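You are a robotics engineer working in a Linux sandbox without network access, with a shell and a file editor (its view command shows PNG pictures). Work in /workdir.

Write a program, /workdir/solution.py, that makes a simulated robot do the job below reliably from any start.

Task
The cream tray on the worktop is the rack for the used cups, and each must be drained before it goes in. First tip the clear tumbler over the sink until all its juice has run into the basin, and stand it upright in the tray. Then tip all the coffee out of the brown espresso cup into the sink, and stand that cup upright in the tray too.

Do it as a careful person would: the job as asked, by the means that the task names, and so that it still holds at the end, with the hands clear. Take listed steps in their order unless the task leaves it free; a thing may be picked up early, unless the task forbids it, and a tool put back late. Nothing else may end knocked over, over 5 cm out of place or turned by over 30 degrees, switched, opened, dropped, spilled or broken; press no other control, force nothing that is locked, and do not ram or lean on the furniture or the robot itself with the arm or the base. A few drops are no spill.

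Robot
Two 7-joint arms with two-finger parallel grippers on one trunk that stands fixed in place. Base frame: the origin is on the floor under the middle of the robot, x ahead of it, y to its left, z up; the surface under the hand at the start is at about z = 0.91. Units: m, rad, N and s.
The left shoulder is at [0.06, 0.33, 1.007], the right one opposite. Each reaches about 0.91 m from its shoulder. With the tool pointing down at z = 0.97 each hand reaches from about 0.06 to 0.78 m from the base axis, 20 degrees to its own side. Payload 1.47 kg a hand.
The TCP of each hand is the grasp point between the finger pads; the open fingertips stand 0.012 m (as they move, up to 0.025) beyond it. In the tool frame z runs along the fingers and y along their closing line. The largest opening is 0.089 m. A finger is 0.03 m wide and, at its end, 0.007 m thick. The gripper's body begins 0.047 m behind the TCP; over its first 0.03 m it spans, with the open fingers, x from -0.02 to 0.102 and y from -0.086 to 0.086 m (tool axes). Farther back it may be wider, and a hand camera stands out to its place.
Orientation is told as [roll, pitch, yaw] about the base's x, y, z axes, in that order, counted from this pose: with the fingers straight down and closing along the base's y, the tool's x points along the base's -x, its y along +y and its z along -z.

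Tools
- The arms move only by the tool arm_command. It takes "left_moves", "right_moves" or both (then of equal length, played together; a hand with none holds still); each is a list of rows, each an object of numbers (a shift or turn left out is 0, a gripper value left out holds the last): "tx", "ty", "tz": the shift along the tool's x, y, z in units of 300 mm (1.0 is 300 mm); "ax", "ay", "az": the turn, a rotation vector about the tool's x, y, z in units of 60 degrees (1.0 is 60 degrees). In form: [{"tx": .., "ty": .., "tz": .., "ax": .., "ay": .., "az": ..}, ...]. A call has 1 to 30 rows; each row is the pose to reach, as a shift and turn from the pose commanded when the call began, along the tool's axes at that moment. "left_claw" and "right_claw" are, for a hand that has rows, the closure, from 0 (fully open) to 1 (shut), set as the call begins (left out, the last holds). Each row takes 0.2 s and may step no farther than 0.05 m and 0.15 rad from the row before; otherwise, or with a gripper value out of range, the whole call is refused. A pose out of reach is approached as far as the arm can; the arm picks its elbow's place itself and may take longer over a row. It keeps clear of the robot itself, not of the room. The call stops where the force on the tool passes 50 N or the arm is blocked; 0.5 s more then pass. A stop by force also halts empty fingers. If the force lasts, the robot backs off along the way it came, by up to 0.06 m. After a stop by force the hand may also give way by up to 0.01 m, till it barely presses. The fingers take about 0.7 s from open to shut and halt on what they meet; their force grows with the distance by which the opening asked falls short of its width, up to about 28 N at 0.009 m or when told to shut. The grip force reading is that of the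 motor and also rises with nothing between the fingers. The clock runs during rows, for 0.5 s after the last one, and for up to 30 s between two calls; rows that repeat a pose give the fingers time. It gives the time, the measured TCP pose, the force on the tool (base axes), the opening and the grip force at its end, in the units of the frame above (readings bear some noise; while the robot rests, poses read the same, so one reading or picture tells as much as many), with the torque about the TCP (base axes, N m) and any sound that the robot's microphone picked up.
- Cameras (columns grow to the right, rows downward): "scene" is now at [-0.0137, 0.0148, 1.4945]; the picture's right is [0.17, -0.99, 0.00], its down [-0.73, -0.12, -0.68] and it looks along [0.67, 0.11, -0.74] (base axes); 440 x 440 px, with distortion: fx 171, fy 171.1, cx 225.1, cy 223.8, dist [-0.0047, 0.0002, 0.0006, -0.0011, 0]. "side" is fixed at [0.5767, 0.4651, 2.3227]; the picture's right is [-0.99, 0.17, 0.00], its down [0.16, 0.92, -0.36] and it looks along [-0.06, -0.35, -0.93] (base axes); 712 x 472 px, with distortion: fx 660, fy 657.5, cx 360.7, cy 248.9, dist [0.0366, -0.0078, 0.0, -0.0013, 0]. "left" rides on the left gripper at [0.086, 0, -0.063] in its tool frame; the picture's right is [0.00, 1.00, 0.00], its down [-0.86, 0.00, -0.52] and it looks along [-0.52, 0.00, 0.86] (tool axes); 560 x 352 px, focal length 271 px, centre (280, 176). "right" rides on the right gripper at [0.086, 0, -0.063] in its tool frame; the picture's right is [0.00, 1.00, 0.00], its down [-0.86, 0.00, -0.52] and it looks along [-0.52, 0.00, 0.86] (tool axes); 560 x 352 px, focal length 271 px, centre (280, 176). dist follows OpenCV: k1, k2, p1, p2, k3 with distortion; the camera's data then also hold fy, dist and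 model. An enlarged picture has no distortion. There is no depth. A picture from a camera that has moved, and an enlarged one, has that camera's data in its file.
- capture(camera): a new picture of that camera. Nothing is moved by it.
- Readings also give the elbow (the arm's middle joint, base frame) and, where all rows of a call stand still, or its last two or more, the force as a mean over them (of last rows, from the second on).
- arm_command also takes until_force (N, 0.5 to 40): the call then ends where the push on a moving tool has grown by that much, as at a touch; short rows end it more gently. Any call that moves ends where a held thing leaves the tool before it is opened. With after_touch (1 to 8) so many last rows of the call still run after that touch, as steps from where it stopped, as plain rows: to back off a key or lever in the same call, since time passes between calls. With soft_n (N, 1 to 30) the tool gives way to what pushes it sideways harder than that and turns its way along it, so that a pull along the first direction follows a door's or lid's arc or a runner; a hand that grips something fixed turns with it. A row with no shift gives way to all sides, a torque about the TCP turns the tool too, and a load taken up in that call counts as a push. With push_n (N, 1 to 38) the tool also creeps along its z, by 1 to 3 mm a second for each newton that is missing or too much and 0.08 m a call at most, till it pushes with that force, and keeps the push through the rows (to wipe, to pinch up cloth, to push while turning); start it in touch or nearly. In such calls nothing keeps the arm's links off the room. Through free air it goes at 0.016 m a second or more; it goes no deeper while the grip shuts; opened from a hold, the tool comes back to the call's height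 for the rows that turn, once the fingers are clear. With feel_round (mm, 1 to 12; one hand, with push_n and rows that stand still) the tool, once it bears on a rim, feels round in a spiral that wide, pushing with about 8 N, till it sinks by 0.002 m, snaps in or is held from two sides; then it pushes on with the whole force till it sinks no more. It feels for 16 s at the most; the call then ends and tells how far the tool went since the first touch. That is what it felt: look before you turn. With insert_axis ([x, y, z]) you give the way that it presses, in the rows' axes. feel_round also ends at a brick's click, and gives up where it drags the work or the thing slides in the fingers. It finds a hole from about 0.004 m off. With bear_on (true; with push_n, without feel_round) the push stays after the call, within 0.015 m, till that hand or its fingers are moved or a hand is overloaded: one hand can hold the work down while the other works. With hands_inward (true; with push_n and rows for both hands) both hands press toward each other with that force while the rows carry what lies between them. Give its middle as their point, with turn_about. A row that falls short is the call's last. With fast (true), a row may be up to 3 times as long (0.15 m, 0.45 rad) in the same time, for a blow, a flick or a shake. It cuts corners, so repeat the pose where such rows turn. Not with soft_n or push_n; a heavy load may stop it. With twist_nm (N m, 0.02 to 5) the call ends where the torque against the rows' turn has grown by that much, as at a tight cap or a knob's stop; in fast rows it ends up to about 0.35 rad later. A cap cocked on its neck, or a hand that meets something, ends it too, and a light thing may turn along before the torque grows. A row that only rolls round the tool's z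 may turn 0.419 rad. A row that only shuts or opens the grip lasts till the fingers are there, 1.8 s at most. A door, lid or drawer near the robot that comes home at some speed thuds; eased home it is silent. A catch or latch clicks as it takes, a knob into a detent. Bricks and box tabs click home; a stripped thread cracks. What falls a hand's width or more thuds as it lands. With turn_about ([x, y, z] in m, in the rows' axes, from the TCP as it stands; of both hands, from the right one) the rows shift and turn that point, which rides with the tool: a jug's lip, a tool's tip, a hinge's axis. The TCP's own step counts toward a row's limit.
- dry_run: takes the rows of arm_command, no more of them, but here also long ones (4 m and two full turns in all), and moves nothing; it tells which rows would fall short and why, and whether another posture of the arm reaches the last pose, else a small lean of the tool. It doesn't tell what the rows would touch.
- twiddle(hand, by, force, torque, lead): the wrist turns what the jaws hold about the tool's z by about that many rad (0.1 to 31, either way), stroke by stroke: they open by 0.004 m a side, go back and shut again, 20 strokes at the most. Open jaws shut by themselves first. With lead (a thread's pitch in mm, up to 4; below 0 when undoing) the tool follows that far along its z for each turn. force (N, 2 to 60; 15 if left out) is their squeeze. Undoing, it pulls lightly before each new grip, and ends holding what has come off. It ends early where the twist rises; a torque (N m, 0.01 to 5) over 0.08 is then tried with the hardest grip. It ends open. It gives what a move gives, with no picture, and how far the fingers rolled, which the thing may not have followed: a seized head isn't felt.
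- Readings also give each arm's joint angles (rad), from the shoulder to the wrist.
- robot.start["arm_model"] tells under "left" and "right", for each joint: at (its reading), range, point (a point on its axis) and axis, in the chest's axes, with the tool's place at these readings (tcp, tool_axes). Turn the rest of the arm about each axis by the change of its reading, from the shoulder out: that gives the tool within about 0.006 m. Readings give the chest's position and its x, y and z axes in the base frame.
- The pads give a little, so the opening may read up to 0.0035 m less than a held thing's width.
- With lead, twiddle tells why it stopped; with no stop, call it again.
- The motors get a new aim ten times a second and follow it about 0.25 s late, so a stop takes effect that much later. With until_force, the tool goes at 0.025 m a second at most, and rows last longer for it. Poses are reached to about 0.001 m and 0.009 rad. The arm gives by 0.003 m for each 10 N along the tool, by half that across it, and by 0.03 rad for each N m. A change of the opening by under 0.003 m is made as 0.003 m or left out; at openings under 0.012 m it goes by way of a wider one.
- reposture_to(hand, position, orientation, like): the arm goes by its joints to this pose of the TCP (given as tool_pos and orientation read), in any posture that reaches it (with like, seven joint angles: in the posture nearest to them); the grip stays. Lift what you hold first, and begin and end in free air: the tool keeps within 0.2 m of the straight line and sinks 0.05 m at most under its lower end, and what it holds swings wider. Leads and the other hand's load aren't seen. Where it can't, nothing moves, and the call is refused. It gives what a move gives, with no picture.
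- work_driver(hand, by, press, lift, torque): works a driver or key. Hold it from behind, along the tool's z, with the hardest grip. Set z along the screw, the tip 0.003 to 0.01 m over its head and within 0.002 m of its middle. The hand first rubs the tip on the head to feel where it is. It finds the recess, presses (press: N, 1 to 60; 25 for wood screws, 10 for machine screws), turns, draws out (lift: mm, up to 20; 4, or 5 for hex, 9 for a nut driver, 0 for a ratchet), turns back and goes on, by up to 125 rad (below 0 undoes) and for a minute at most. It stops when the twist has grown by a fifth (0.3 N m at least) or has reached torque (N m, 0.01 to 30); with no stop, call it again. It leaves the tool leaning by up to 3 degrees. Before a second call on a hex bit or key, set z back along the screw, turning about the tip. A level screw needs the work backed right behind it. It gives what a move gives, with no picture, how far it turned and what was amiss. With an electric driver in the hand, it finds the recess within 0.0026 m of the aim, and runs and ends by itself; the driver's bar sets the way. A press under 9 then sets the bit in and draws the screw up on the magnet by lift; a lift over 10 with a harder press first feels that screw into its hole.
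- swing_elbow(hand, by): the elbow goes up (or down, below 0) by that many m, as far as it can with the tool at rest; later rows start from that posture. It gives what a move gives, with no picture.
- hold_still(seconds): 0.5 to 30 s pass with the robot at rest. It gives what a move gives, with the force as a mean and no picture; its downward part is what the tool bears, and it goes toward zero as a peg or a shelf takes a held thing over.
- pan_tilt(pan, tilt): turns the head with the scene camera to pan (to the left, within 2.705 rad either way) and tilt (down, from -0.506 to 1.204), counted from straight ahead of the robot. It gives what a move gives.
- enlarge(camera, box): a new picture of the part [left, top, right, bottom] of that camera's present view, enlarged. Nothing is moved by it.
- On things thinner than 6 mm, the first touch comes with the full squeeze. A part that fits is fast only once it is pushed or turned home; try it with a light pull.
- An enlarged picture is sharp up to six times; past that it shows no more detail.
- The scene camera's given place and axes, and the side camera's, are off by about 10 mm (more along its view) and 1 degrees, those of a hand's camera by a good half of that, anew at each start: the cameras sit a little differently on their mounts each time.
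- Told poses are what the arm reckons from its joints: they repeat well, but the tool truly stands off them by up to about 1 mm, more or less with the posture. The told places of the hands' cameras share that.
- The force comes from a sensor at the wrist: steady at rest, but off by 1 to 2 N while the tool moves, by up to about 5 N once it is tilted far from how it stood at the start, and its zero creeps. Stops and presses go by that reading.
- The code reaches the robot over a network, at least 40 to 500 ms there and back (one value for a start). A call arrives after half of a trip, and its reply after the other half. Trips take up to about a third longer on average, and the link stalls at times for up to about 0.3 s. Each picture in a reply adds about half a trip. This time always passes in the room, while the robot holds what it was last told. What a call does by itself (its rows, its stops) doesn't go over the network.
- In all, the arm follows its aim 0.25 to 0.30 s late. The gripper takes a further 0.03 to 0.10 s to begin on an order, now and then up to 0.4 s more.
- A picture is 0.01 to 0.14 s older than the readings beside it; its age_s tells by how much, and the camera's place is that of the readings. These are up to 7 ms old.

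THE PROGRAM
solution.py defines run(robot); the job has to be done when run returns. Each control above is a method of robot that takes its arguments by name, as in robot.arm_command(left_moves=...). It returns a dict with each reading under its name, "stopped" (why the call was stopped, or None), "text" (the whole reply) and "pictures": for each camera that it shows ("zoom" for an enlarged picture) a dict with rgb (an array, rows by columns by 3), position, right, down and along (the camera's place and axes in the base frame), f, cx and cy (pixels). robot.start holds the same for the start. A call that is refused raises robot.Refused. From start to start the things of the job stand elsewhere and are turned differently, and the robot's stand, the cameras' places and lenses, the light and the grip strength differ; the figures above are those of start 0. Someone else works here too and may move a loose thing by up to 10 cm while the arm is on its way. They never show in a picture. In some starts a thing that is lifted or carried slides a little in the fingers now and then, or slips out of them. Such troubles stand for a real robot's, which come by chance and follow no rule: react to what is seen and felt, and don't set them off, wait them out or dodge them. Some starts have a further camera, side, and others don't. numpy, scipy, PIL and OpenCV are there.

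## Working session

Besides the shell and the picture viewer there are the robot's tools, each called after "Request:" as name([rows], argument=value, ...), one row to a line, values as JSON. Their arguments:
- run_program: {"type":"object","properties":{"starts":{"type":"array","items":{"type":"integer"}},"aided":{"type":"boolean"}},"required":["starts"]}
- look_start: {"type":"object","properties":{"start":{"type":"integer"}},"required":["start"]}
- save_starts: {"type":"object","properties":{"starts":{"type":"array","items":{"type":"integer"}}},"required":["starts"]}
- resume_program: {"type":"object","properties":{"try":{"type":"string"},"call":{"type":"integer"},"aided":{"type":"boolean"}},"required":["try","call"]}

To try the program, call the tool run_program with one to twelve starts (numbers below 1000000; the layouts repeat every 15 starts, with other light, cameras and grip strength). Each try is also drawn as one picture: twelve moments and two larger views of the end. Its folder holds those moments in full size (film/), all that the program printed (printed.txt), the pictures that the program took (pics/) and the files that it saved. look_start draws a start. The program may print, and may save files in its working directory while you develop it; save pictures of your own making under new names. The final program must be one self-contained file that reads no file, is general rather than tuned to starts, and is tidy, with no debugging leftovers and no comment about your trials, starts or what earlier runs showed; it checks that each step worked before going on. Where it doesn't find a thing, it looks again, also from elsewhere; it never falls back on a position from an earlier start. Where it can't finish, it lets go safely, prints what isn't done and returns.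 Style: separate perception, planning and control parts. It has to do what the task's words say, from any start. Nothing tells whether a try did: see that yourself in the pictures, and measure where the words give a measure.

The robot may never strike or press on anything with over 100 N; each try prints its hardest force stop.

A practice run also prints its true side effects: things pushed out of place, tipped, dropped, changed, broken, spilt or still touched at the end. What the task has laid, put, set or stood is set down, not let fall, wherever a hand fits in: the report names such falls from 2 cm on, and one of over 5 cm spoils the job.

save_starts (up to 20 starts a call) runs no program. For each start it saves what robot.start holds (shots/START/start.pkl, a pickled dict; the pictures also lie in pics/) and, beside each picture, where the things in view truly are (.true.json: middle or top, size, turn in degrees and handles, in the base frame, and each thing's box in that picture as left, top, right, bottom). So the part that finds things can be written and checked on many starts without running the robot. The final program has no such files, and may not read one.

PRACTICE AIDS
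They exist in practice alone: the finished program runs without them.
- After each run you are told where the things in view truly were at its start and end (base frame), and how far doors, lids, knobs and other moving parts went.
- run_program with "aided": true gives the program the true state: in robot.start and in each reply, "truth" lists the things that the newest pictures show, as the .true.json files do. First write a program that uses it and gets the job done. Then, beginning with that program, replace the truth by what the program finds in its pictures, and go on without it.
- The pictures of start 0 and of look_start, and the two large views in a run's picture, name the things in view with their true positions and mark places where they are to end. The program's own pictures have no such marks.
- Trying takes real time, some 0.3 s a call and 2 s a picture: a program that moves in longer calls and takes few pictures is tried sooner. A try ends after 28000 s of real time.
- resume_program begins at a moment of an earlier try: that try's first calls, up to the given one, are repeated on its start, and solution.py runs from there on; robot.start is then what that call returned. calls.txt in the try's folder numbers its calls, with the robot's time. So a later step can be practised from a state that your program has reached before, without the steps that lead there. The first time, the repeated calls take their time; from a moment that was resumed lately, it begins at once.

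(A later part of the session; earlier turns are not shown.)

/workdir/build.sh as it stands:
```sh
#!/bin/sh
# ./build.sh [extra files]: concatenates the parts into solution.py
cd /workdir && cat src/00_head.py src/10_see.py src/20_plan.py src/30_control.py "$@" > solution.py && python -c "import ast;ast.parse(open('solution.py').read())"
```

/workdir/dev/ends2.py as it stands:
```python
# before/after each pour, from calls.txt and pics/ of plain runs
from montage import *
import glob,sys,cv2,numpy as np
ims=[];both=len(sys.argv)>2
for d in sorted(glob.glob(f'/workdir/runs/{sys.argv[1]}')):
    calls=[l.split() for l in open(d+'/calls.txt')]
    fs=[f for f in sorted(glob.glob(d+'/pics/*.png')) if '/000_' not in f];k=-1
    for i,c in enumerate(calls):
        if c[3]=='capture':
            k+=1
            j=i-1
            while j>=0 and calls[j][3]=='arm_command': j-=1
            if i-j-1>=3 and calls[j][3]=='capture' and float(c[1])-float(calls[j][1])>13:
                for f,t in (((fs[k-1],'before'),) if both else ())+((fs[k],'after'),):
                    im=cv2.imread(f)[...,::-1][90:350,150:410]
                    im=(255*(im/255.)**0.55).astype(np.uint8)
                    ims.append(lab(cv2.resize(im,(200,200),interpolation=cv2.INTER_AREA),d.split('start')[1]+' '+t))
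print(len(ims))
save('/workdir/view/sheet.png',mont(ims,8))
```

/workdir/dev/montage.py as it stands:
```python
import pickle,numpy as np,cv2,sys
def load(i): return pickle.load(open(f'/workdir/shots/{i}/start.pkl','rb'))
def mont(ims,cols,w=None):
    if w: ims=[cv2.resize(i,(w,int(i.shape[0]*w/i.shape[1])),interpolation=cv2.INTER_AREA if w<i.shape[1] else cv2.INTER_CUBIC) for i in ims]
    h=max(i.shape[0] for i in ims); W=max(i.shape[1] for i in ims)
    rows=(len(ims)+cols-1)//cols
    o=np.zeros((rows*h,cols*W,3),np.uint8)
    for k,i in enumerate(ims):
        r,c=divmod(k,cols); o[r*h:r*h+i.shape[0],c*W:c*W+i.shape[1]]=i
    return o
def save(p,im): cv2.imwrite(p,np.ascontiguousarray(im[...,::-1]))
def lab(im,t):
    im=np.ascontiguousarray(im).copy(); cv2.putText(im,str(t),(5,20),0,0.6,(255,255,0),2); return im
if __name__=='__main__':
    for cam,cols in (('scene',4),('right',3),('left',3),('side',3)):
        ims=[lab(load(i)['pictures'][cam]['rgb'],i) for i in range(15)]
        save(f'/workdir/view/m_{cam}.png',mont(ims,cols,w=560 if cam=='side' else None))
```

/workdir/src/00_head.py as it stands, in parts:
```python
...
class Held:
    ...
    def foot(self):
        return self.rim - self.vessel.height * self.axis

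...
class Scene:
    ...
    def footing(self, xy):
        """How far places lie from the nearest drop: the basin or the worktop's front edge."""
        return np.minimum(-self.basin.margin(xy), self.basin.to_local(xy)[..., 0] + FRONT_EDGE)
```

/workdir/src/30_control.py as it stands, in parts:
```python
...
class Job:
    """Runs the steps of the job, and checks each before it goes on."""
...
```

View /workdir/view/sheet.png

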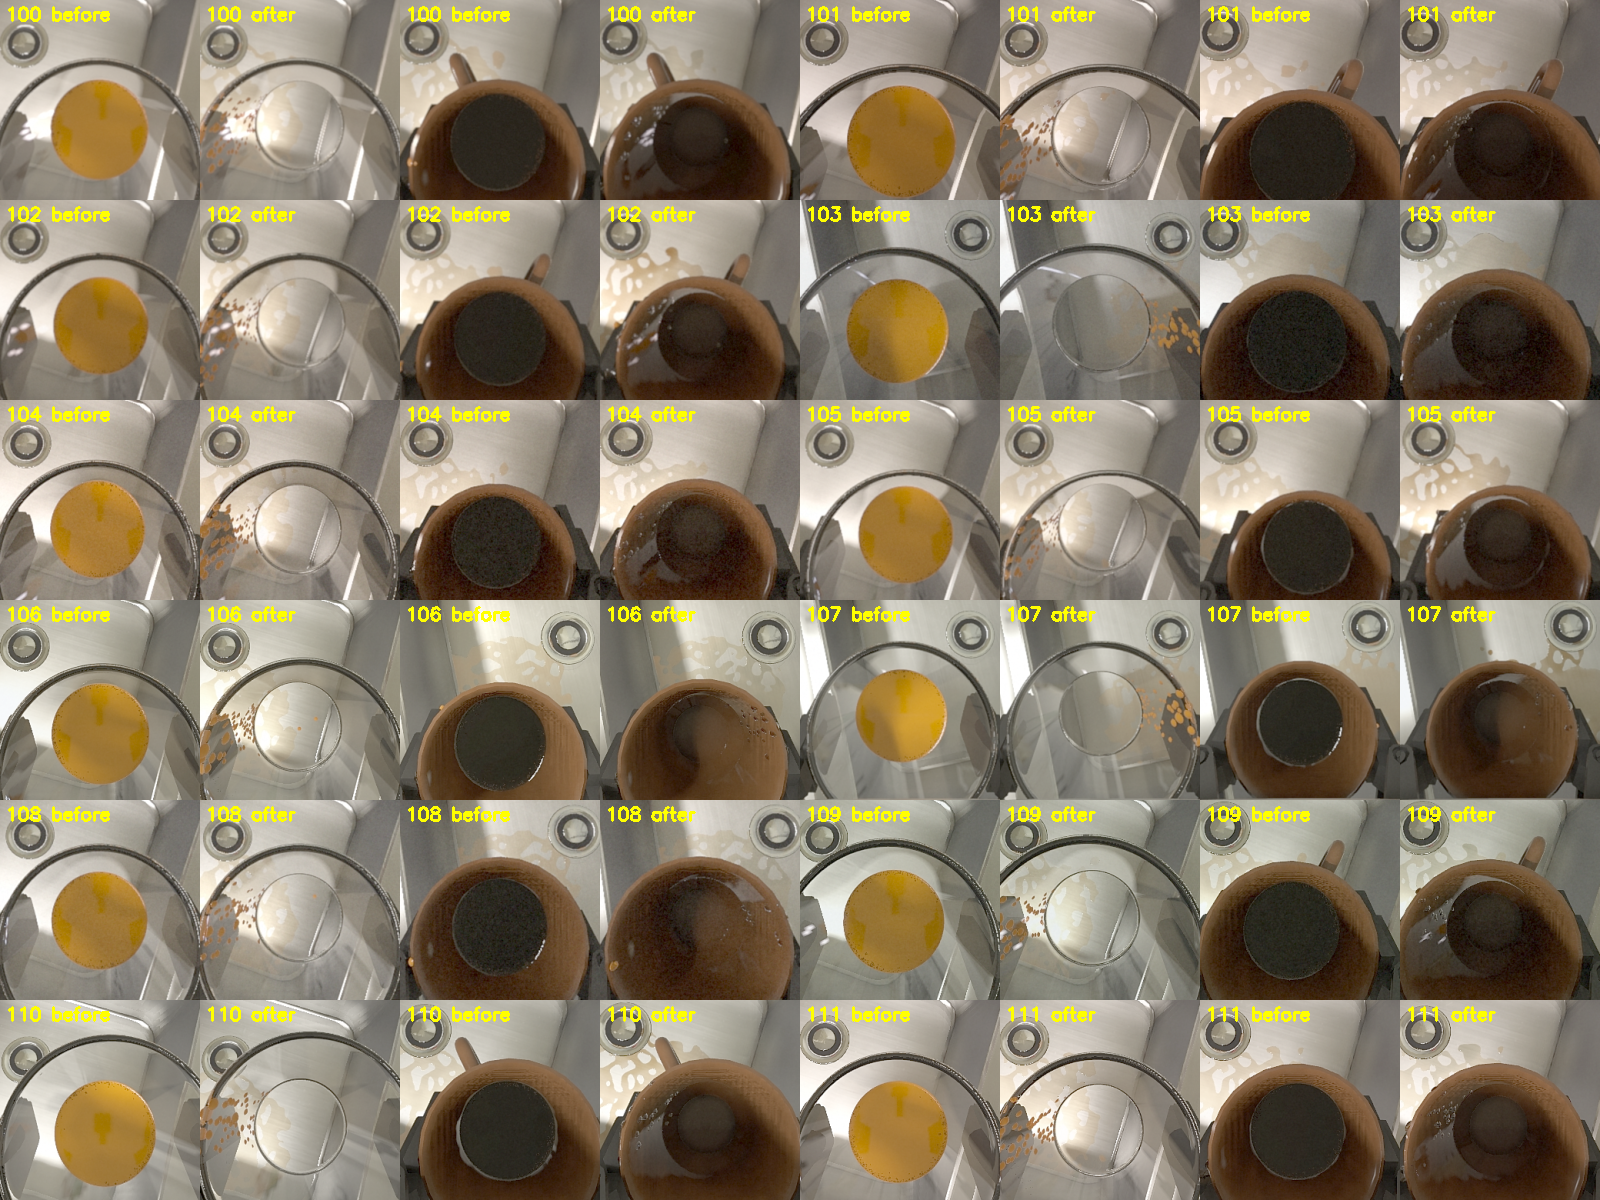

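Request:
run_program(starts=[112,113,114,115,116,117,118,119,120,121,122,123])

```text
start 112: the program ran to its end; ended at 147 s after 98 calls; force stops 0; side effects: none; picture: runs/022_start112/film.png
truly, at the start (base frame, m): tumbler middle [0.452, -0.213, 0.956], turned 128.0 degrees; sink bowl middle [0.633, 0.3, 0.752], turned -90.0 degrees; bread tray middle [0.641, -0.093, 0.932], turned -92.0 degrees; espresso cup middle [0.367, -0.066, 0.939], turned -85.0 degrees; espresso cup middle [0.42, -0.36, 0.939], turned 90.0 degrees
truly, at the end (base frame, m): tumbler middle [0.641, -0.035, 0.962], turned 154.0 degrees; sink bowl middle [0.633, 0.3, 0.752], turned -90.0 degrees; bread tray middle [0.641, -0.093, 0.932], turned -92.0 degrees; espresso cup middle [0.633, -0.16, 0.944], turned -147.0 degrees; espresso cup middle [0.42, -0.36, 0.939], turned 90.0 degrees; soap dispenser pump middle [0.84, -0.04, 1.068], slid to -0.0 (shut 0.0, open 0.013); kettle middle [0.67, -0.563, 1.024], turned -90.0 degrees
truly, parts that move: kettle lid turns from 0 (shut) to 82 (open) degrees: -0 at the start, -0 to -0 on the way, -0 at the end; soap dispenser pump slides from 0 (shut) to 13 (open) mm: -0 at the start, -0 to -0 on the way, -0 at the end; top drawer slides from 0 (shut) to 475 (open) mm: 0 at the start, 0 to 0 on the way, 0 at the end; kettle switch turns from 0 (shut) to 14 (open) degrees: 0 at the start, 0 to 0 on the way, 0 at the end; second drawer slides from 0 (shut) to 475 (open) mm: 0 at the start, 0 to 0 on the way, 0 at the end; tap spout turns from 0 (shut) to 60 (open) degrees: 0 at the start, 0 to 0 on the way, 0 at the end; tap lever turns from 0 (shut) to 40 (open) degrees: -0 at the start, -0 to -0 on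 the way, -0 at the end

start 113: the program ran to its end; ended at 198 s after 101 calls; force stops 0; side effects: none; picture: runs/022_start113/film.png
truly, at the start (base frame, m): tumbler middle [0.413, -0.205, 0.956], turned 99.0 degrees; sink bowl middle [0.683, 0.3, 0.752], turned -90.0 degrees; bread tray middle [0.743, -0.218, 0.93], turned 1.0 degrees; espresso cup middle [0.467, -0.1, 0.939], turned 99.0 degrees; espresso cup middle [0.47, -0.353, 0.939], turned 90.0 degrees
truly, at the end (base frame, m): tumbler middle [0.803, -0.221, 0.96], turned 83.0 degrees; sink bowl middle [0.683, 0.3, 0.752], turned -90.0 degrees; bread tray middle [0.743, -0.218, 0.93], turned 1.0 degrees; espresso cup middle [0.691, -0.219, 0.943], turned 28.0 degrees; espresso cup middle [0.47, -0.353, 0.939], turned 90.0 degrees; kettle lid middle [0.721, -0.535, 1.125], turned to -0.0 degrees (shut 0.0, open 82.0)
truly, parts that move: kettle lid turns from 0 (shut) to 82 (open) degrees: -0 at the start, -0 to -0 on the way, -0 at the end; top drawer slides from 0 (shut) to 475 (open) mm: 0 at the start, 0 to 0 on the way, 0 at the end; kettle switch turns from 0 (shut) to 14 (open) degrees: 0 at the start, 0 to 0 on the way, 0 at the end; second drawer slides from 0 (shut) to 475 (open) mm: 0 at the start, 0 to 0 on the way, 0 at the end; soap dispenser pump slides from 0 (shut) to 13 (open) mm: -0 at the start, -0 to -0 on the way, -0 at the end; tap lever turns from 0 (shut) to 40 (open) degrees: -0 at the start, -0 to -0 on the way, -0 at the end; tap spout turns from 0 (shut) to 60 (open) degrees: 0 at the start, 0 to 0 on the way, 0 at the end

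start 114: the program ran to its end; ended at 190 s after 101 calls; force stops 0; side effects: none; picture: runs/022_start114/film.png
truly, at the start (base frame, m): tumbler middle [0.505, -0.138, 0.956], turned 53.0 degrees; sink bowl middle [0.633, 0.35, 0.752], turned -90.0 degrees; bread tray middle [0.696, -0.15, 0.93], turned 90.0 degrees; espresso cup middle [0.531, -0.025, 0.939], turned 24.0 degrees; espresso cup middle [0.486, -0.361, 0.939], turned 90.0 degrees
truly, at the end (base frame, m): tumbler middle [0.697, -0.092, 0.96], turned 60.0 degrees; sink bowl middle [0.633, 0.35, 0.752], turned -90.0 degrees; bread tray middle [0.696, -0.15, 0.93], turned 90.0 degrees; espresso cup middle [0.705, -0.211, 0.943], turned 25.0 degrees; espresso cup middle [0.486, -0.361, 0.939], turned 90.0 degrees; kettle lid middle [0.671, -0.485, 1.125], turned to -0.0 degrees (shut 0.0, open 82.0); kettle middle [0.67, -0.513, 1.024], turned -90.0 degrees; kettle switch middle [0.574, -0.537, 0.948], turned to 0.0 degrees (shut 0.0, open 14.0); kettle base middle [0.67, -0.482, 0.921], turned -90.0 degrees; soap dispenser pump middle [0.84, 0.01, 1.068], slid to -0.0 (shut 0.0, open 0.013)
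truly, parts that move: kettle lid turns from 0 (shut) to 82 (open) degrees: -0 at the start, -0 to -0 on the way, -0 at the end; kettle switch turns from 0 (shut) to 14 (open) degrees: 0 at the start, 0 to 0 on the way, 0 at the end; soap dispenser pump slides from 0 (shut) to 13 (open) mm: -0 at the start, -0 to -0 on the way, -0 at the end; top drawer slides from 0 (shut) to 475 (open) mm: 0 at the start, 0 to 0 on the way, 0 at the end; second drawer slides from 0 (shut) to 475 (open) mm: 0 at the start, 0 to 0 on the way, 0 at the end; tap lever turns from 0 (shut) to 40 (open) degrees: -0 at the start, -0 to -0 on the way, -0 at the end; tap spout turns from 0 (shut) to 60 (open) degrees: 0 at the start, 0 to 0 on the way, 0 at the end

start 115: the program ran to its end; ended at 159 s after 102 calls; force stops 0; side effects: none; picture: runs/022_start115/film.png
truly, at the start (base frame, m): tumbler middle [0.359, -0.087, 0.956], turned -172.0 degrees; sink bowl middle [0.633, 0.25, 0.752], turned -90.0 degrees; bread tray middle [0.754, -0.31, 0.93], turned 177.0 degrees; espresso cup middle [0.471, -0.181, 0.939], turned 40.0 degrees; espresso cup middle [0.463, -0.461, 0.939], turned 90.0 degrees; tap spout middle [0.789, 0.25, 1.182], turned to 0.0 degrees (shut 0.0, open 60.0)
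truly, at the end (base frame, m): tumbler middle [0.811, -0.309, 0.96], turned 158.0 degrees; sink bowl middle [0.633, 0.25, 0.752], turned -90.0 degrees; bread tray middle [0.754, -0.31, 0.93], turned 177.0 degrees; espresso cup middle [0.688, -0.299, 0.943], turned 28.0 degrees; espresso cup middle [0.463, -0.461, 0.939], turned 90.0 degrees; soap dispenser pump middle [0.84, -0.09, 1.068], slid to -0.0 (shut 0.0, open 0.013); kettle lid middle [0.671, -0.585, 1.125], turned to -0.0 degrees (shut 0.0, open 82.0); soap dispenser middle [0.84, -0.1, 0.978], turned -90.0 degrees
truly, parts that move: tap spout turns from 0 (shut) to 60 (open) degrees: 0 at the start, 0 to 0 on the way, 0 at the end; soap dispenser pump slides from 0 (shut) to 13 (open) mm: -0 at the start, -0 to -0 on the way, -0 at the end; kettle lid turns from 0 (shut) to 82 (open) degrees: -0 at the start, -0 to -0 on the way, -0 at the end; tap lever turns from 0 (shut) to 40 (open) degrees: -0 at the start, -0 to -0 on the way, -0 at the end; top drawer slides from 0 (shut) to 475 (open) mm: 0 at the start, 0 to 0 on the way, 0 at the end; kettle switch turns from 0 (shut) to 14 (open) degrees: 0 at the start, 0 to 0 on the way, 0 at the end; second drawer slides from 0 (shut) to 475 (open) mm: 0 at the start, 0 to 0 on the way, 0 at the end

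start 116: the program ran to its end; ended at 155 s after 100 calls; force stops 0; side effects: none; picture: runs/022_start116/film.png
truly, at the start (base frame, m): tumbler middle [0.404, -0.202, 0.956], turned -109.0 degrees; sink bowl middle [0.633, 0.35, 0.752], turned -90.0 degrees; bread tray middle [0.737, -0.194, 0.93], turned 18.0 degrees; espresso cup middle [0.403, -0.055, 0.939], turned -3.0 degrees; espresso cup middle [0.42, -0.429, 0.939], turned 90.0 degrees
truly, at the end (base frame, m): tumbler middle [0.799, -0.173, 0.96], turned -99.0 degrees; sink bowl middle [0.633, 0.35, 0.752], turned -90.0 degrees; bread tray middle [0.737, -0.194, 0.93], turned 18.0 degrees; espresso cup middle [0.691, -0.213, 0.943], turned -5.0 degrees; kettle lid middle [0.671, -0.485, 1.125], turned to -0.0 degrees (shut 0.0, open 82.0); espresso cup middle [0.42, -0.429, 0.939], turned 90.0 degrees; kettle middle [0.67, -0.513, 1.024], turned -90.0 degrees; kettle switch middle [0.574, -0.537, 0.948], turned to 0.0 degrees (shut 0.0, open 14.0); kettle base middle [0.67, -0.482, 0.921], turned -90.0 degrees; soap dispenser pump middle [0.84, 0.01, 1.068], slid to -0.0 (shut 0.0, open 0.013)
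truly, parts that move: kettle lid turns from 0 (shut) to 82 (open) degrees: -0 at the start, -0 to -0 on the way, -0 at the end; kettle switch turns from 0 (shut) to 14 (open) degrees: 0 at the start, 0 to 0 on the way, 0 at the end; soap dispenser pump slides from 0 (shut) to 13 (open) mm: -0 at the start, -0 to -0 on the way, -0 at the end; top drawer slides from 0 (shut) to 475 (open) mm: 0 at the start, 0 to 0 on the way, 0 at the end; second drawer slides from 0 (shut) to 475 (open) mm: 0 at the start, 0 to 0 on the way, 0 at the end; tap lever turns from 0 (shut) to 40 (open) degrees: -0 at the start, -0 to -0 on the way, -0 at the end; tap spout turns from 0 (shut) to 60 (open) degrees: 0 at the start, 0 to 0 on the way, 0 at the end

start 117: the program ran to its end; ended at 192 s after 103 calls; force stops 0; side effects: none; picture: runs/022_start117/film.png
truly, at the start (base frame, m): tumbler middle [0.364, -0.096, 0.956], turned -29.0 degrees; sink bowl middle [0.633, 0.35, 0.752], turned -90.0 degrees; bread tray middle [0.768, -0.263, 0.93], turned -170.0 degrees; espresso cup middle [0.59, 0.027, 0.939], turned -58.0 degrees; espresso cup middle [0.502, -0.361, 0.939], turned 90.0 degrees
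truly, at the end (base frame, m): tumbler middle [0.828, -0.249, 0.96], turned -65.0 degrees; sink bowl middle [0.633, 0.35, 0.752], turned -90.0 degrees; bread tray middle [0.768, -0.263, 0.93], turned -170.0 degrees; espresso cup middle [0.713, -0.277, 0.943], turned -62.0 degrees; espresso cup middle [0.502, -0.361, 0.939], turned 90.0 degrees; kettle lid middle [0.671, -0.485, 1.125], turned to -0.0 degrees (shut 0.0, open 82.0); kettle middle [0.67, -0.513, 1.024], turned -90.0 degrees; kettle switch middle [0.574, -0.537, 0.948], turned to 0.0 degrees (shut 0.0, open 14.0); kettle base middle [0.67, -0.482, 0.921], turned -90.0 degrees; soap dispenser pump middle [0.84, 0.01, 1.068], slid to -0.0 (shut 0.0, open 0.013)
truly, parts that move: kettle lid turns from 0 (shut) to 82 (open) degrees: -0 at the start, -0 to -0 on the way, -0 at the end; kettle switch turns from 0 (shut) to 14 (open) degrees: 0 at the start, 0 to 0 on the way, 0 at the end; soap dispenser pump slides from 0 (shut) to 13 (open) mm: -0 at the start, -0 to -0 on the way, -0 at the end; top drawer slides from 0 (shut) to 475 (open) mm: 0 at the start, 0 to 0 on the way, 0 at the end; tap lever turns from 0 (shut) to 40 (open) degrees: -0 at the start, -0 to -0 on the way, -0 at the end; tap spout turns from 0 (shut) to 60 (open) degrees: 0 at the start, 0 to 0 on the way, 0 at the end; second drawer slides from 0 (shut) to 475 (open) mm: 0 at the start, 0 to 0 on the way, 0 at the end

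start 118: the program ran to its end; ended at 197 s after 110 calls; force stops 0; side effects: none; picture: runs/022_start118/film.png
truly, at the start (base frame, m): tumbler middle [0.448, -0.253, 0.956], turned -161.0 degrees; sink bowl middle [0.684, 0.35, 0.752], turned -90.0 degrees; bread tray middle [0.74, -0.038, 0.932], turned -94.0 degrees; espresso cup middle [0.424, 0.015, 0.939], turned -163.0 degrees; espresso cup middle [0.396, -0.361, 0.939], turned 90.0 degrees
truly, at the end (base frame, m): tumbler middle [0.744, 0.018, 0.962], turned -155.0 degrees; sink bowl middle [0.684, 0.35, 0.752], turned -90.0 degrees; bread tray middle [0.74, -0.038, 0.932], turned -94.0 degrees; espresso cup middle [0.726, -0.105, 0.944], turned -152.0 degrees; espresso cup middle [0.396, -0.361, 0.939], turned 90.0 degrees; kettle lid middle [0.721, -0.485, 1.125], turned to -0.0 degrees (shut 0.0, open 82.0); kettle middle [0.72, -0.513, 1.024], turned -90.0 degrees; kettle switch middle [0.623, -0.537, 0.948], turned to 0.0 degrees (shut 0.0, open 14.0); kettle base middle [0.72, -0.482, 0.921], turned -90.0 degrees
truly, parts that move: kettle lid turns from 0 (shut) to 82 (open) degrees: -0 at the start, -0 to -0 on the way, -0 at the end; kettle switch turns from 0 (shut) to 14 (open) degrees: 0 at the start, 0 to 0 on the way, 0 at the end; top drawer slides from 0 (shut) to 475 (open) mm: 0 at the start, 0 to 0 on the way, 0 at the end; second drawer slides from 0 (shut) to 475 (open) mm: 0 at the start, 0 to 0 on the way, 0 at the end; soap dispenser pump slides from 0 (shut) to 13 (open) mm: -0 at the start, -0 to -0 on the way, -0 at the end; tap spout turns from 0 (shut) to 60 (open) degrees: 0 at the start, 0 to 0 on the way, 0 at the end; tap lever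 turns from 0 (shut) to 40 (open) degrees: -0 at the start, -0 to -0 on the way, -0 at the end

start 119: the program ran to its end; ended at 157 s after 100 calls; force stops 0; side effects: none; picture: runs/022_start119/film.png
truly, at the start (base frame, m): tumbler middle [0.509, -0.159, 0.956], turned 54.0 degrees; sink bowl middle [0.634, 0.3, 0.752], turned -90.0 degrees; bread tray middle [0.767, -0.29, 0.93], turned 166.0 degrees; espresso cup middle [0.441, -0.033, 0.939], turned -140.0 degrees
truly, at the end (base frame, m): tumbler middle [0.825, -0.31, 0.96], turned 30.0 degrees; sink bowl middle [0.634, 0.3, 0.752], turned -90.0 degrees; bread tray middle [0.767, -0.29, 0.93], turned 166.0 degrees; espresso cup middle [0.699, -0.279, 0.943], turned -178.0 degrees; espresso cup middle [0.475, -0.411, 0.939], turned 90.0 degrees; soap dispenser pump middle [0.84, -0.04, 1.068], slid to -0.0 (shut 0.0, open 0.013); kettle middle [0.67, -0.563, 1.024], turned -90.0 degrees
truly, parts that move: kettle lid turns from 0 (shut) to 82 (open) degrees: -0 at the start, -0 to -0 on the way, -0 at the end; soap dispenser pump slides from 0 (shut) to 13 (open) mm: -0 at the start, -0 to -0 on the way, -0 at the end; top drawer slides from 0 (shut) to 475 (open) mm: 0 at the start, 0 to 0 on the way, 0 at the end; kettle switch turns from 0 (shut) to 14 (open) degrees: 0 at the start, 0 to 0 on the way, 0 at the end; second drawer slides from 0 (shut) to 475 (open) mm: 0 at the start, 0 to 0 on the way, 0 at the end; tap lever turns from 0 (shut) to 40 (open) degrees: -0 at the start, -0 to -0 on the way, -0 at the end; tap spout turns from 0 (shut) to 60 (open) degrees: 0 at the start, 0 to 0 on the way, 0 at the end

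start 120: the program ran to its end; ended at 183 s after 99 calls; force stops 0; side effects: none; picture: runs/022_start120/film.png
truly, at the start (base frame, m): tumbler middle [0.383, -0.214, 0.956], turned -18.0 degrees; sink bowl middle [0.583, 0.3, 0.752], turned -90.0 degrees; bread tray middle [0.692, -0.204, 0.93], turned 0.0 degrees; espresso cup middle [0.398, -0.002, 0.939], turned 170.0 degrees; espresso cup middle [0.339, -0.411, 0.939], turned 90.0 degrees; tap spout middle [0.739, 0.3, 1.182], turned to 0.0 degrees (shut 0.0, open 60.0); kettle lid middle [0.621, -0.535, 1.125], turned to -0.0 degrees (shut 0.0, open 82.0)
truly, at the end (base frame, m): tumbler middle [0.744, -0.204, 0.96], turned -18.0 degrees; sink bowl middle [0.583, 0.3, 0.752], turned -90.0 degrees; bread tray middle [0.692, -0.204, 0.93], turned 0.0 degrees; espresso cup middle [0.622, -0.202, 0.943], turned 164.0 degrees; soap dispenser pump middle [0.79, -0.04, 1.068], slid to -0.0 (shut 0.0, open 0.013); espresso cup middle [0.339, -0.411, 0.939], turned 90.0 degrees; soap dispenser middle [0.79, -0.05, 0.978], turned -90.0 degrees; kettle middle [0.62, -0.563, 1.024], turned -90.0 degrees; kettle base middle [0.62, -0.532, 0.921], turned -90.0 degrees
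truly, parts that move: tap spout turns from 0 (shut) to 60 (open) degrees: 0 at the start, 0 to 0 on the way, 0 at the end; kettle lid turns from 0 (shut) to 82 (open) degrees: -0 at the start, -0 to -0 on the way, -0 at the end; soap dispenser pump slides from 0 (shut) to 13 (open) mm: -0 at the start, -0 to -0 on the way, -0 at the end; top drawer slides from 0 (shut) to 475 (open) mm: 0 at the start, 0 to 0 on the way, 0 at the end; kettle switch turns from 0 (shut) to 14 (open) degrees: 0 at the start, 0 to 0 on the way, 0 at the end; second drawer slides from 0 (shut) to 475 (open) mm: 0 at the start, 0 to 0 on the way, 0 at the end; tap lever turns from 0 (shut) to 40 (open) degrees: -0 at the start, -0 to -0 on the way, -0 at the end

start 121: the program ran to its end; ended at 188 s after 107 calls; force stops 0; side effects: none; picture: runs/022_start121/film.png
truly, at the start (base frame, m): tumbler middle [0.48, -0.219, 0.956], turned 174.0 degrees; sink bowl middle [0.683, 0.35, 0.752], turned -90.0 degrees; bread tray middle [0.654, -0.208, 0.93], turned 86.0 degrees; espresso cup middle [0.457, 0.022, 0.939], turned -76.0 degrees
truly, at the end (base frame, m): tumbler middle [0.661, -0.147, 0.96], turned -169.0 degrees; sink bowl middle [0.683, 0.35, 0.752], turned -90.0 degrees; bread tray middle [0.654, -0.208, 0.93], turned 86.0 degrees; espresso cup middle [0.64, -0.269, 0.943], turned -155.0 degrees; espresso cup middle [0.47, -0.438, 0.939], turned 90.0 degrees; kettle lid middle [0.721, -0.485, 1.125], turned to -0.0 degrees (shut 0.0, open 82.0); kettle middle [0.72, -0.513, 1.024], turned -90.0 degrees; kettle switch middle [0.624, -0.537, 0.948], turned to 0.0 degrees (shut 0.0, open 14.0); kettle base middle [0.72, -0.482, 0.921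], turned -90.0 degrees
truly, parts that move: kettle lid turns from 0 (shut) to 82 (open) degrees: -0 at the start, -0 to -0 on the way, -0 at the end; kettle switch turns from 0 (shut) to 14 (open) degrees: 0 at the start, 0 to 0 on the way, 0 at the end; top drawer slides from 0 (shut) to 475 (open) mm: 0 at the start, 0 to 0 on the way, 0 at the end; second drawer slides from 0 (shut) to 475 (open) mm: 0 at the start, 0 to 0 on the way, 0 at the end; soap dispenser pump slides from 0 (shut) to 13 (open) mm: -0 at the start, -0 to -0 on the way, -0 at the end; tap lever turns from 0 (shut) to 40 (open) degrees: -0 at the start, -0 to -0 on the way, -0 at the end; tap spout turns from 0 (shut) to 60 (open) degrees: 0 at the start, 0 to 0 on the way, 0 at the end

start 122: the program ran to its end; ended at 182 s after 104 calls; force stops 0; side effects: none; picture: runs/022_start122/film.png
truly, at the start (base frame, m): tumbler middle [0.403, -0.235, 0.956], turned 114.0 degrees; sink bowl middle [0.633, 0.3, 0.752], turned -90.0 degrees; bread tray middle [0.625, -0.103, 0.932], turned -108.0 degrees; espresso cup middle [0.378, -0.063, 0.939], turned -131.0 degrees; espresso cup middle [0.357, -0.411, 0.939], turned 90.0 degrees
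truly, at the end (base frame, m): tumbler middle [0.644, -0.045, 0.962], turned 139.0 degrees; sink bowl middle [0.633, 0.3, 0.752], turned -90.0 degrees; bread tray middle [0.625, -0.103, 0.932], turned -108.0 degrees; espresso cup middle [0.6, -0.17, 0.944], turned -133.0 degrees; espresso cup middle [0.357, -0.411, 0.939], turned 90.0 degrees; kettle lid middle [0.671, -0.535, 1.125], turned to -0.0 degrees (shut 0.0, open 82.0); soap dispenser pump middle [0.84, -0.04, 1.068], slid to -0.0 (shut 0.0, open 0.013); kettle middle [0.67, -0.563, 1.024], turned -90.0 degrees
truly, parts that move: kettle lid turns from 0 (shut) to 82 (open) degrees: -0 at the start, -0 to -0 on the way, -0 at the end; soap dispenser pump slides from 0 (shut) to 13 (open) mm: -0 at the start, -0 to -0 on the way, -0 at the end; top drawer slides from 0 (shut) to 475 (open) mm: 0 at the start, 0 to 0 on the way, 0 at the end; kettle switch turns from 0 (shut) to 14 (open) degrees: 0 at the start, 0 to 0 on the way, 0 at the end; second drawer slides from 0 (shut) to 475 (open) mm: 0 at the start, 0 to 0 on the way, 0 at the end; tap spout turns from 0 (shut) to 60 (open) degrees: 0 at the start, 0 to 0 on the way, 0 at the end; tap lever turns from 0 (shut) to 40 (open) degrees: -0 at the start, -0 to -0 on the way, -0 at the end

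start 123: the program ran to its end; ended at 165 s after 102 calls; force stops 0; side effects: none; picture: runs/022_start123/film.png
truly, at the start (base frame, m): tumbler middle [0.381, -0.2, 0.956], turned -102.0 degrees; sink bowl middle [0.634, 0.35, 0.752], turned -90.0 degrees; bread tray middle [0.624, -0.104, 0.93], turned 37.0 degrees; espresso cup middle [0.386, -0.025, 0.939], turned -111.0 degrees; espresso cup middle [0.345, -0.361, 0.939], turned 90.0 degrees
truly, at the end (base frame, m): tumbler middle [0.673, -0.071, 0.96], turned -86.0 degrees; sink bowl middle [0.634, 0.35, 0.752], turned -90.0 degrees; bread tray middle [0.624, -0.104, 0.93], turned 37.0 degrees; espresso cup middle [0.572, -0.15, 0.943], turned -118.0 degrees; kettle lid middle [0.671, -0.485, 1.125], turned to -0.0 degrees (shut 0.0, open 82.0); espresso cup middle [0.345, -0.361, 0.939], turned 90.0 degrees; kettle middle [0.67, -0.513, 1.024], turned -90.0 degrees; kettle switch middle [0.573, -0.537, 0.948], turned to 0.0 degrees (shut 0.0, open 14.0); kettle base middle [0.67, -0.482, 0.921], turned -90.0 degrees; soap dispenser pump middle [0.84, 0.01, 1.068], slid to -0.0 (shut 0.0, open 0.013)
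truly, parts that move: kettle lid turns from 0 (shut) to 82 (open) degrees: -0 at the start, -0 to -0 on the way, -0 at the end; kettle switch turns from 0 (shut) to 14 (open) degrees: 0 at the start, 0 to 0 on the way, 0 at the end; soap dispenser pump slides from 0 (shut) to 13 (open) mm: -0 at the start, -0 to -0 on the way, -0 at the end; top drawer slides from 0 (shut) to 475 (open) mm: 0 at the start, 0 to 0 on the way, 0 at the end; second drawer slides from 0 (shut) to 475 (open) mm: 0 at the start, 0 to 0 on the way, 0 at the end; tap lever turns from 0 (shut) to 40 (open) degrees: -0 at the start, -0 to -0 on the way, -0 at the end; tap spout turns from 0 (shut) to 60 (open) degrees: 0 at the start, 0 to 0 on the way, 0 at the end
```

```bash
cd /workdir/dev; cp ../solution.py solution_022.py; python ends2.py "022*" both; wc -c ../runs/022*/printed.txt | tail -1
```

```text
48
0 total
```

View /workdir/view/sheet.png

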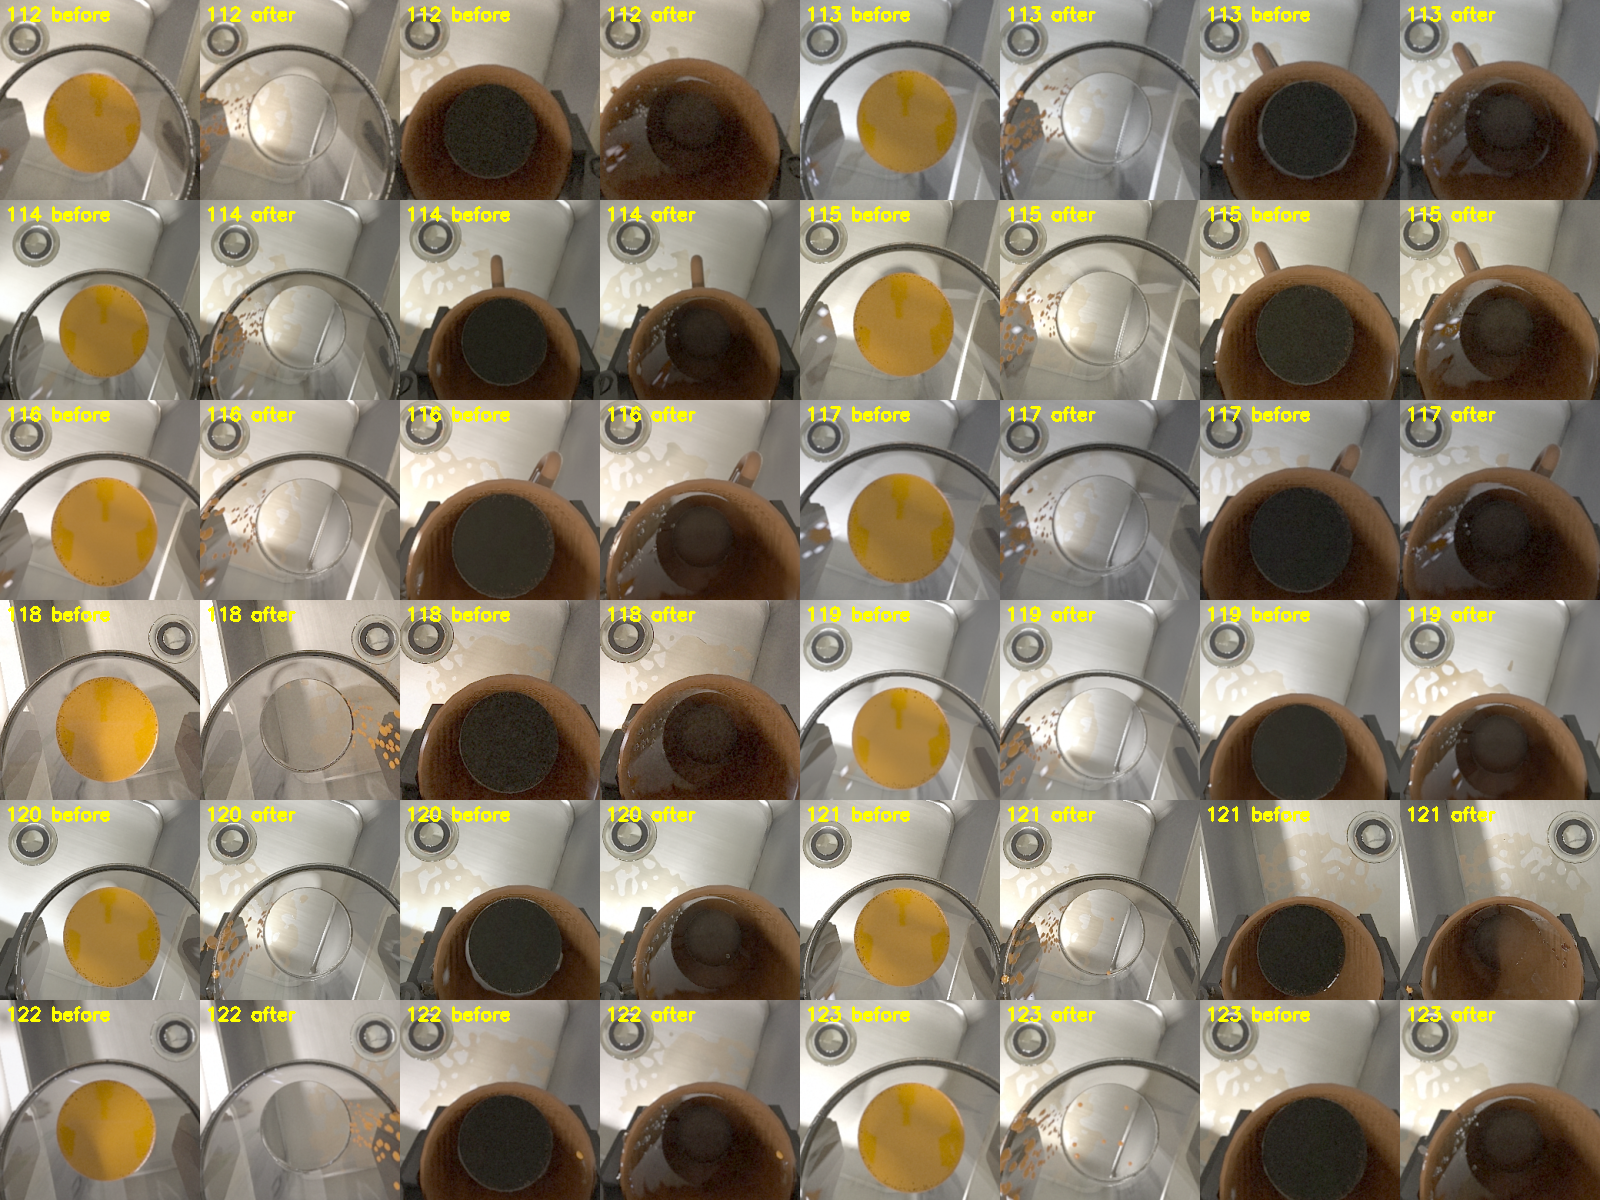

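Request:
run_program(starts=[100,103,109])

```text
start 100: the program ran to its end; ended at 186 s after 104 calls; force stops 0; side effects: none; picture: runs/023_start100/film.png
truly, at the start (base frame, m): tumbler middle [0.359, -0.087, 0.956], turned -172.0 degrees; sink bowl middle [0.633, 0.25, 0.752], turned -90.0 degrees; bread tray middle [0.754, -0.31, 0.93], turned 177.0 degrees; espresso cup middle [0.471, -0.181, 0.939], turned 40.0 degrees; espresso cup middle [0.463, -0.461, 0.939], turned 90.0 degrees
truly, at the end (base frame, m): tumbler middle [0.808, -0.312, 0.96], turned 158.0 degrees; sink bowl middle [0.633, 0.25, 0.752], turned -90.0 degrees; bread tray middle [0.754, -0.31, 0.93], turned 177.0 degrees; espresso cup middle [0.681, -0.302, 0.943], turned 29.0 degrees; soap dispenser pump middle [0.84, -0.09, 1.068], slid to -0.0 (shut 0.0, open 0.013); espresso cup middle [0.463, -0.461, 0.939], turned 90.0 degrees; soap dispenser middle [0.84, -0.1, 0.978], turned -90.0 degrees; kettle middle [0.67, -0.613, 1.024], turned -90.0 degrees; kettle base middle [0.67, -0.582, 0.921], turned -90.0 degrees
truly, parts that move: soap dispenser pump slides from 0 (shut) to 13 (open) mm: -0 at the start, -0 to -0 on the way, -0 at the end; tap spout turns from 0 (shut) to 60 (open) degrees: 0 at the start, 0 to 0 on the way, 0 at the end; top drawer slides from 0 (shut) to 475 (open) mm: 0 at the start, 0 to 0 on the way, 0 at the end; kettle switch turns from 0 (shut) to 14 (open) degrees: 0 at the start, 0 to 0 on the way, 0 at the end; second drawer slides from 0 (shut) to 475 (open) mm: 0 at the start, 0 to 0 on the way, 0 at the end

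start 103: the program ran to its end; ended at 200 s after 110 calls; force stops 0; side effects: none; picture: runs/023_start103/film.png
truly, at the start (base frame, m): tumbler middle [0.448, -0.253, 0.956], turned -161.0 degrees; sink bowl middle [0.683, 0.35, 0.752], turned -90.0 degrees; bread tray middle [0.74, -0.038, 0.932], turned -94.0 degrees; espresso cup middle [0.424, 0.015, 0.939], turned -162.0 degrees; espresso cup middle [0.396, -0.361, 0.939], turned 90.0 degrees
truly, at the end (base frame, m): tumbler middle [0.744, 0.023, 0.962], turned -160.0 degrees; sink bowl middle [0.683, 0.35, 0.752], turned -90.0 degrees; bread tray middle [0.74, -0.038, 0.932], turned -94.0 degrees; espresso cup middle [0.731, -0.101, 0.944], turned -148.0 degrees; espresso cup middle [0.396, -0.361, 0.939], turned 90.0 degrees; kettle lid middle [0.721, -0.485, 1.125], turned to -0.0 degrees (shut 0.0, open 82.0); kettle middle [0.72, -0.513, 1.024], turned -90.0 degrees; kettle switch middle [0.624, -0.537, 0.948], turned to 0.0 degrees (shut 0.0, open 14.0)
truly, parts that move: kettle lid turns from 0 (shut) to 82 (open) degrees: -0 at the start, -0 to -0 on the way, -0 at the end; kettle switch turns from 0 (shut) to 14 (open) degrees: 0 at the start, 0 to 0 on the way, 0 at the end; top drawer slides from 0 (shut) to 475 (open) mm: 0 at the start, 0 to 0 on the way, 0 at the end; second drawer slides from 0 (shut) to 475 (open) mm: 0 at the start, 0 to 0 on the way, 0 at the end; soap dispenser pump slides from 0 (shut) to 13 (open) mm: -0 at the start, -0 to -0 on the way, -0 at the end; tap spout turns from 0 (shut) to 60 (open) degrees: 0 at the start, 0 to 0 on the way, 0 at the end; tap lever turns from 0 (shut) to 40 (open) degrees: -0 at the start, -0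 to -0 on the way, -0 at the end

start 109: the program ran to its end; ended at 170 s after 98 calls; force stops 0; side effects: none; picture: runs/023_start109/film.png
truly, at the start (base frame, m): tumbler middle [0.373, -0.104, 0.956], turned -142.0 degrees; sink bowl middle [0.584, 0.3, 0.752], turned -90.0 degrees; bread tray middle [0.579, -0.258, 0.93], turned 82.0 degrees; espresso cup middle [0.496, -0.009, 0.939], turned -61.0 degrees; tap spout middle [0.739, 0.3, 1.182], turned to 0.0 degrees (shut 0.0, open 60.0); espresso cup middle [0.37, -0.442, 0.939], turned 90.0 degrees
truly, at the end (base frame, m): tumbler middle [0.59, -0.198, 0.96], turned -142.0 degrees; sink bowl middle [0.584, 0.3, 0.752], turned -90.0 degrees; bread tray middle [0.579, -0.258, 0.93], turned 82.0 degrees; espresso cup middle [0.579, -0.322, 0.943], turned -25.0 degrees; kettle lid middle [0.621, -0.535, 1.125], turned to -0.0 degrees (shut 0.0, open 82.0); soap dispenser pump middle [0.79, -0.04, 1.068], slid to -0.0 (shut 0.0, open 0.013); espresso cup middle [0.37, -0.442, 0.939], turned 90.0 degrees; soap dispenser middle [0.79, -0.05, 0.978], turned -90.0 degrees; kettle middle [0.62, -0.563, 1.024], turned -90.0 degrees; kettle base middle [0.62, -0.532, 0.921], turned -90.0 degrees
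truly, parts that move: tap spout turns from 0 (shut) to 60 (open) degrees: 0 at the start, 0 to 0 on the way, 0 at the end; kettle lid turns from 0 (shut) to 82 (open) degrees: -0 at the start, -0 to -0 on the way, -0 at the end; soap dispenser pump slides from 0 (shut) to 13 (open) mm: -0 at the start, -0 to -0 on the way, -0 at the end; top drawer slides from 0 (shut) to 475 (open) mm: 0 at the start, 0 to 0 on the way, 0 at the end; tap lever turns from 0 (shut) to 40 (open) degrees: -0 at the start, -0 to -0 on the way, -0 at the end; kettle switch turns from 0 (shut) to 14 (open) degrees: 0 at the start, 0 to 0 on the way, 0 at the end; second drawer slides from 0 (shut) to 475 (open) mm: 0 at the start, 0 to 0 on the way, 0 at the end
```

```bash
cd /workdir; cat > dev/force_rest.py <<'E'


_done = set()
_has_slid = Job.has_slid
def _forced(self):
    if self.held.vessel in self.drained and self.held.vessel not in _done:
        _done.add(self.held.vessel)
        return True
    return _has_slid(self)
Job.has_slid = _forced
_release = Job.release
def _rel(self):
    print("release, footing %.3f" % self.scene.footing(self.foot()[:2]))
    _release(self)
Job.release = _rel
E
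./build.sh dev/force_rest.py; cd dev; python - <<'E'
from montage import *
import glob,cv2
ims=[]
for r,sl in (('021_start103',slice(4,19)),('021_start109',slice(4,19))):
    for f in sorted(glob.glob(f'/workdir/runs/{r}/pics/*_right.png'))[sl]:
        ims.append(lab(cv2.resize(cv2.imread(f)[...,::-1],(308,194),interpolation=cv2.INTER_AREA),r[-3:]+' '+f.split('/')[-1][:3]))
save('/workdir/view/sheet.png',mont(ims,5))
E
```

```text
(no output)
```

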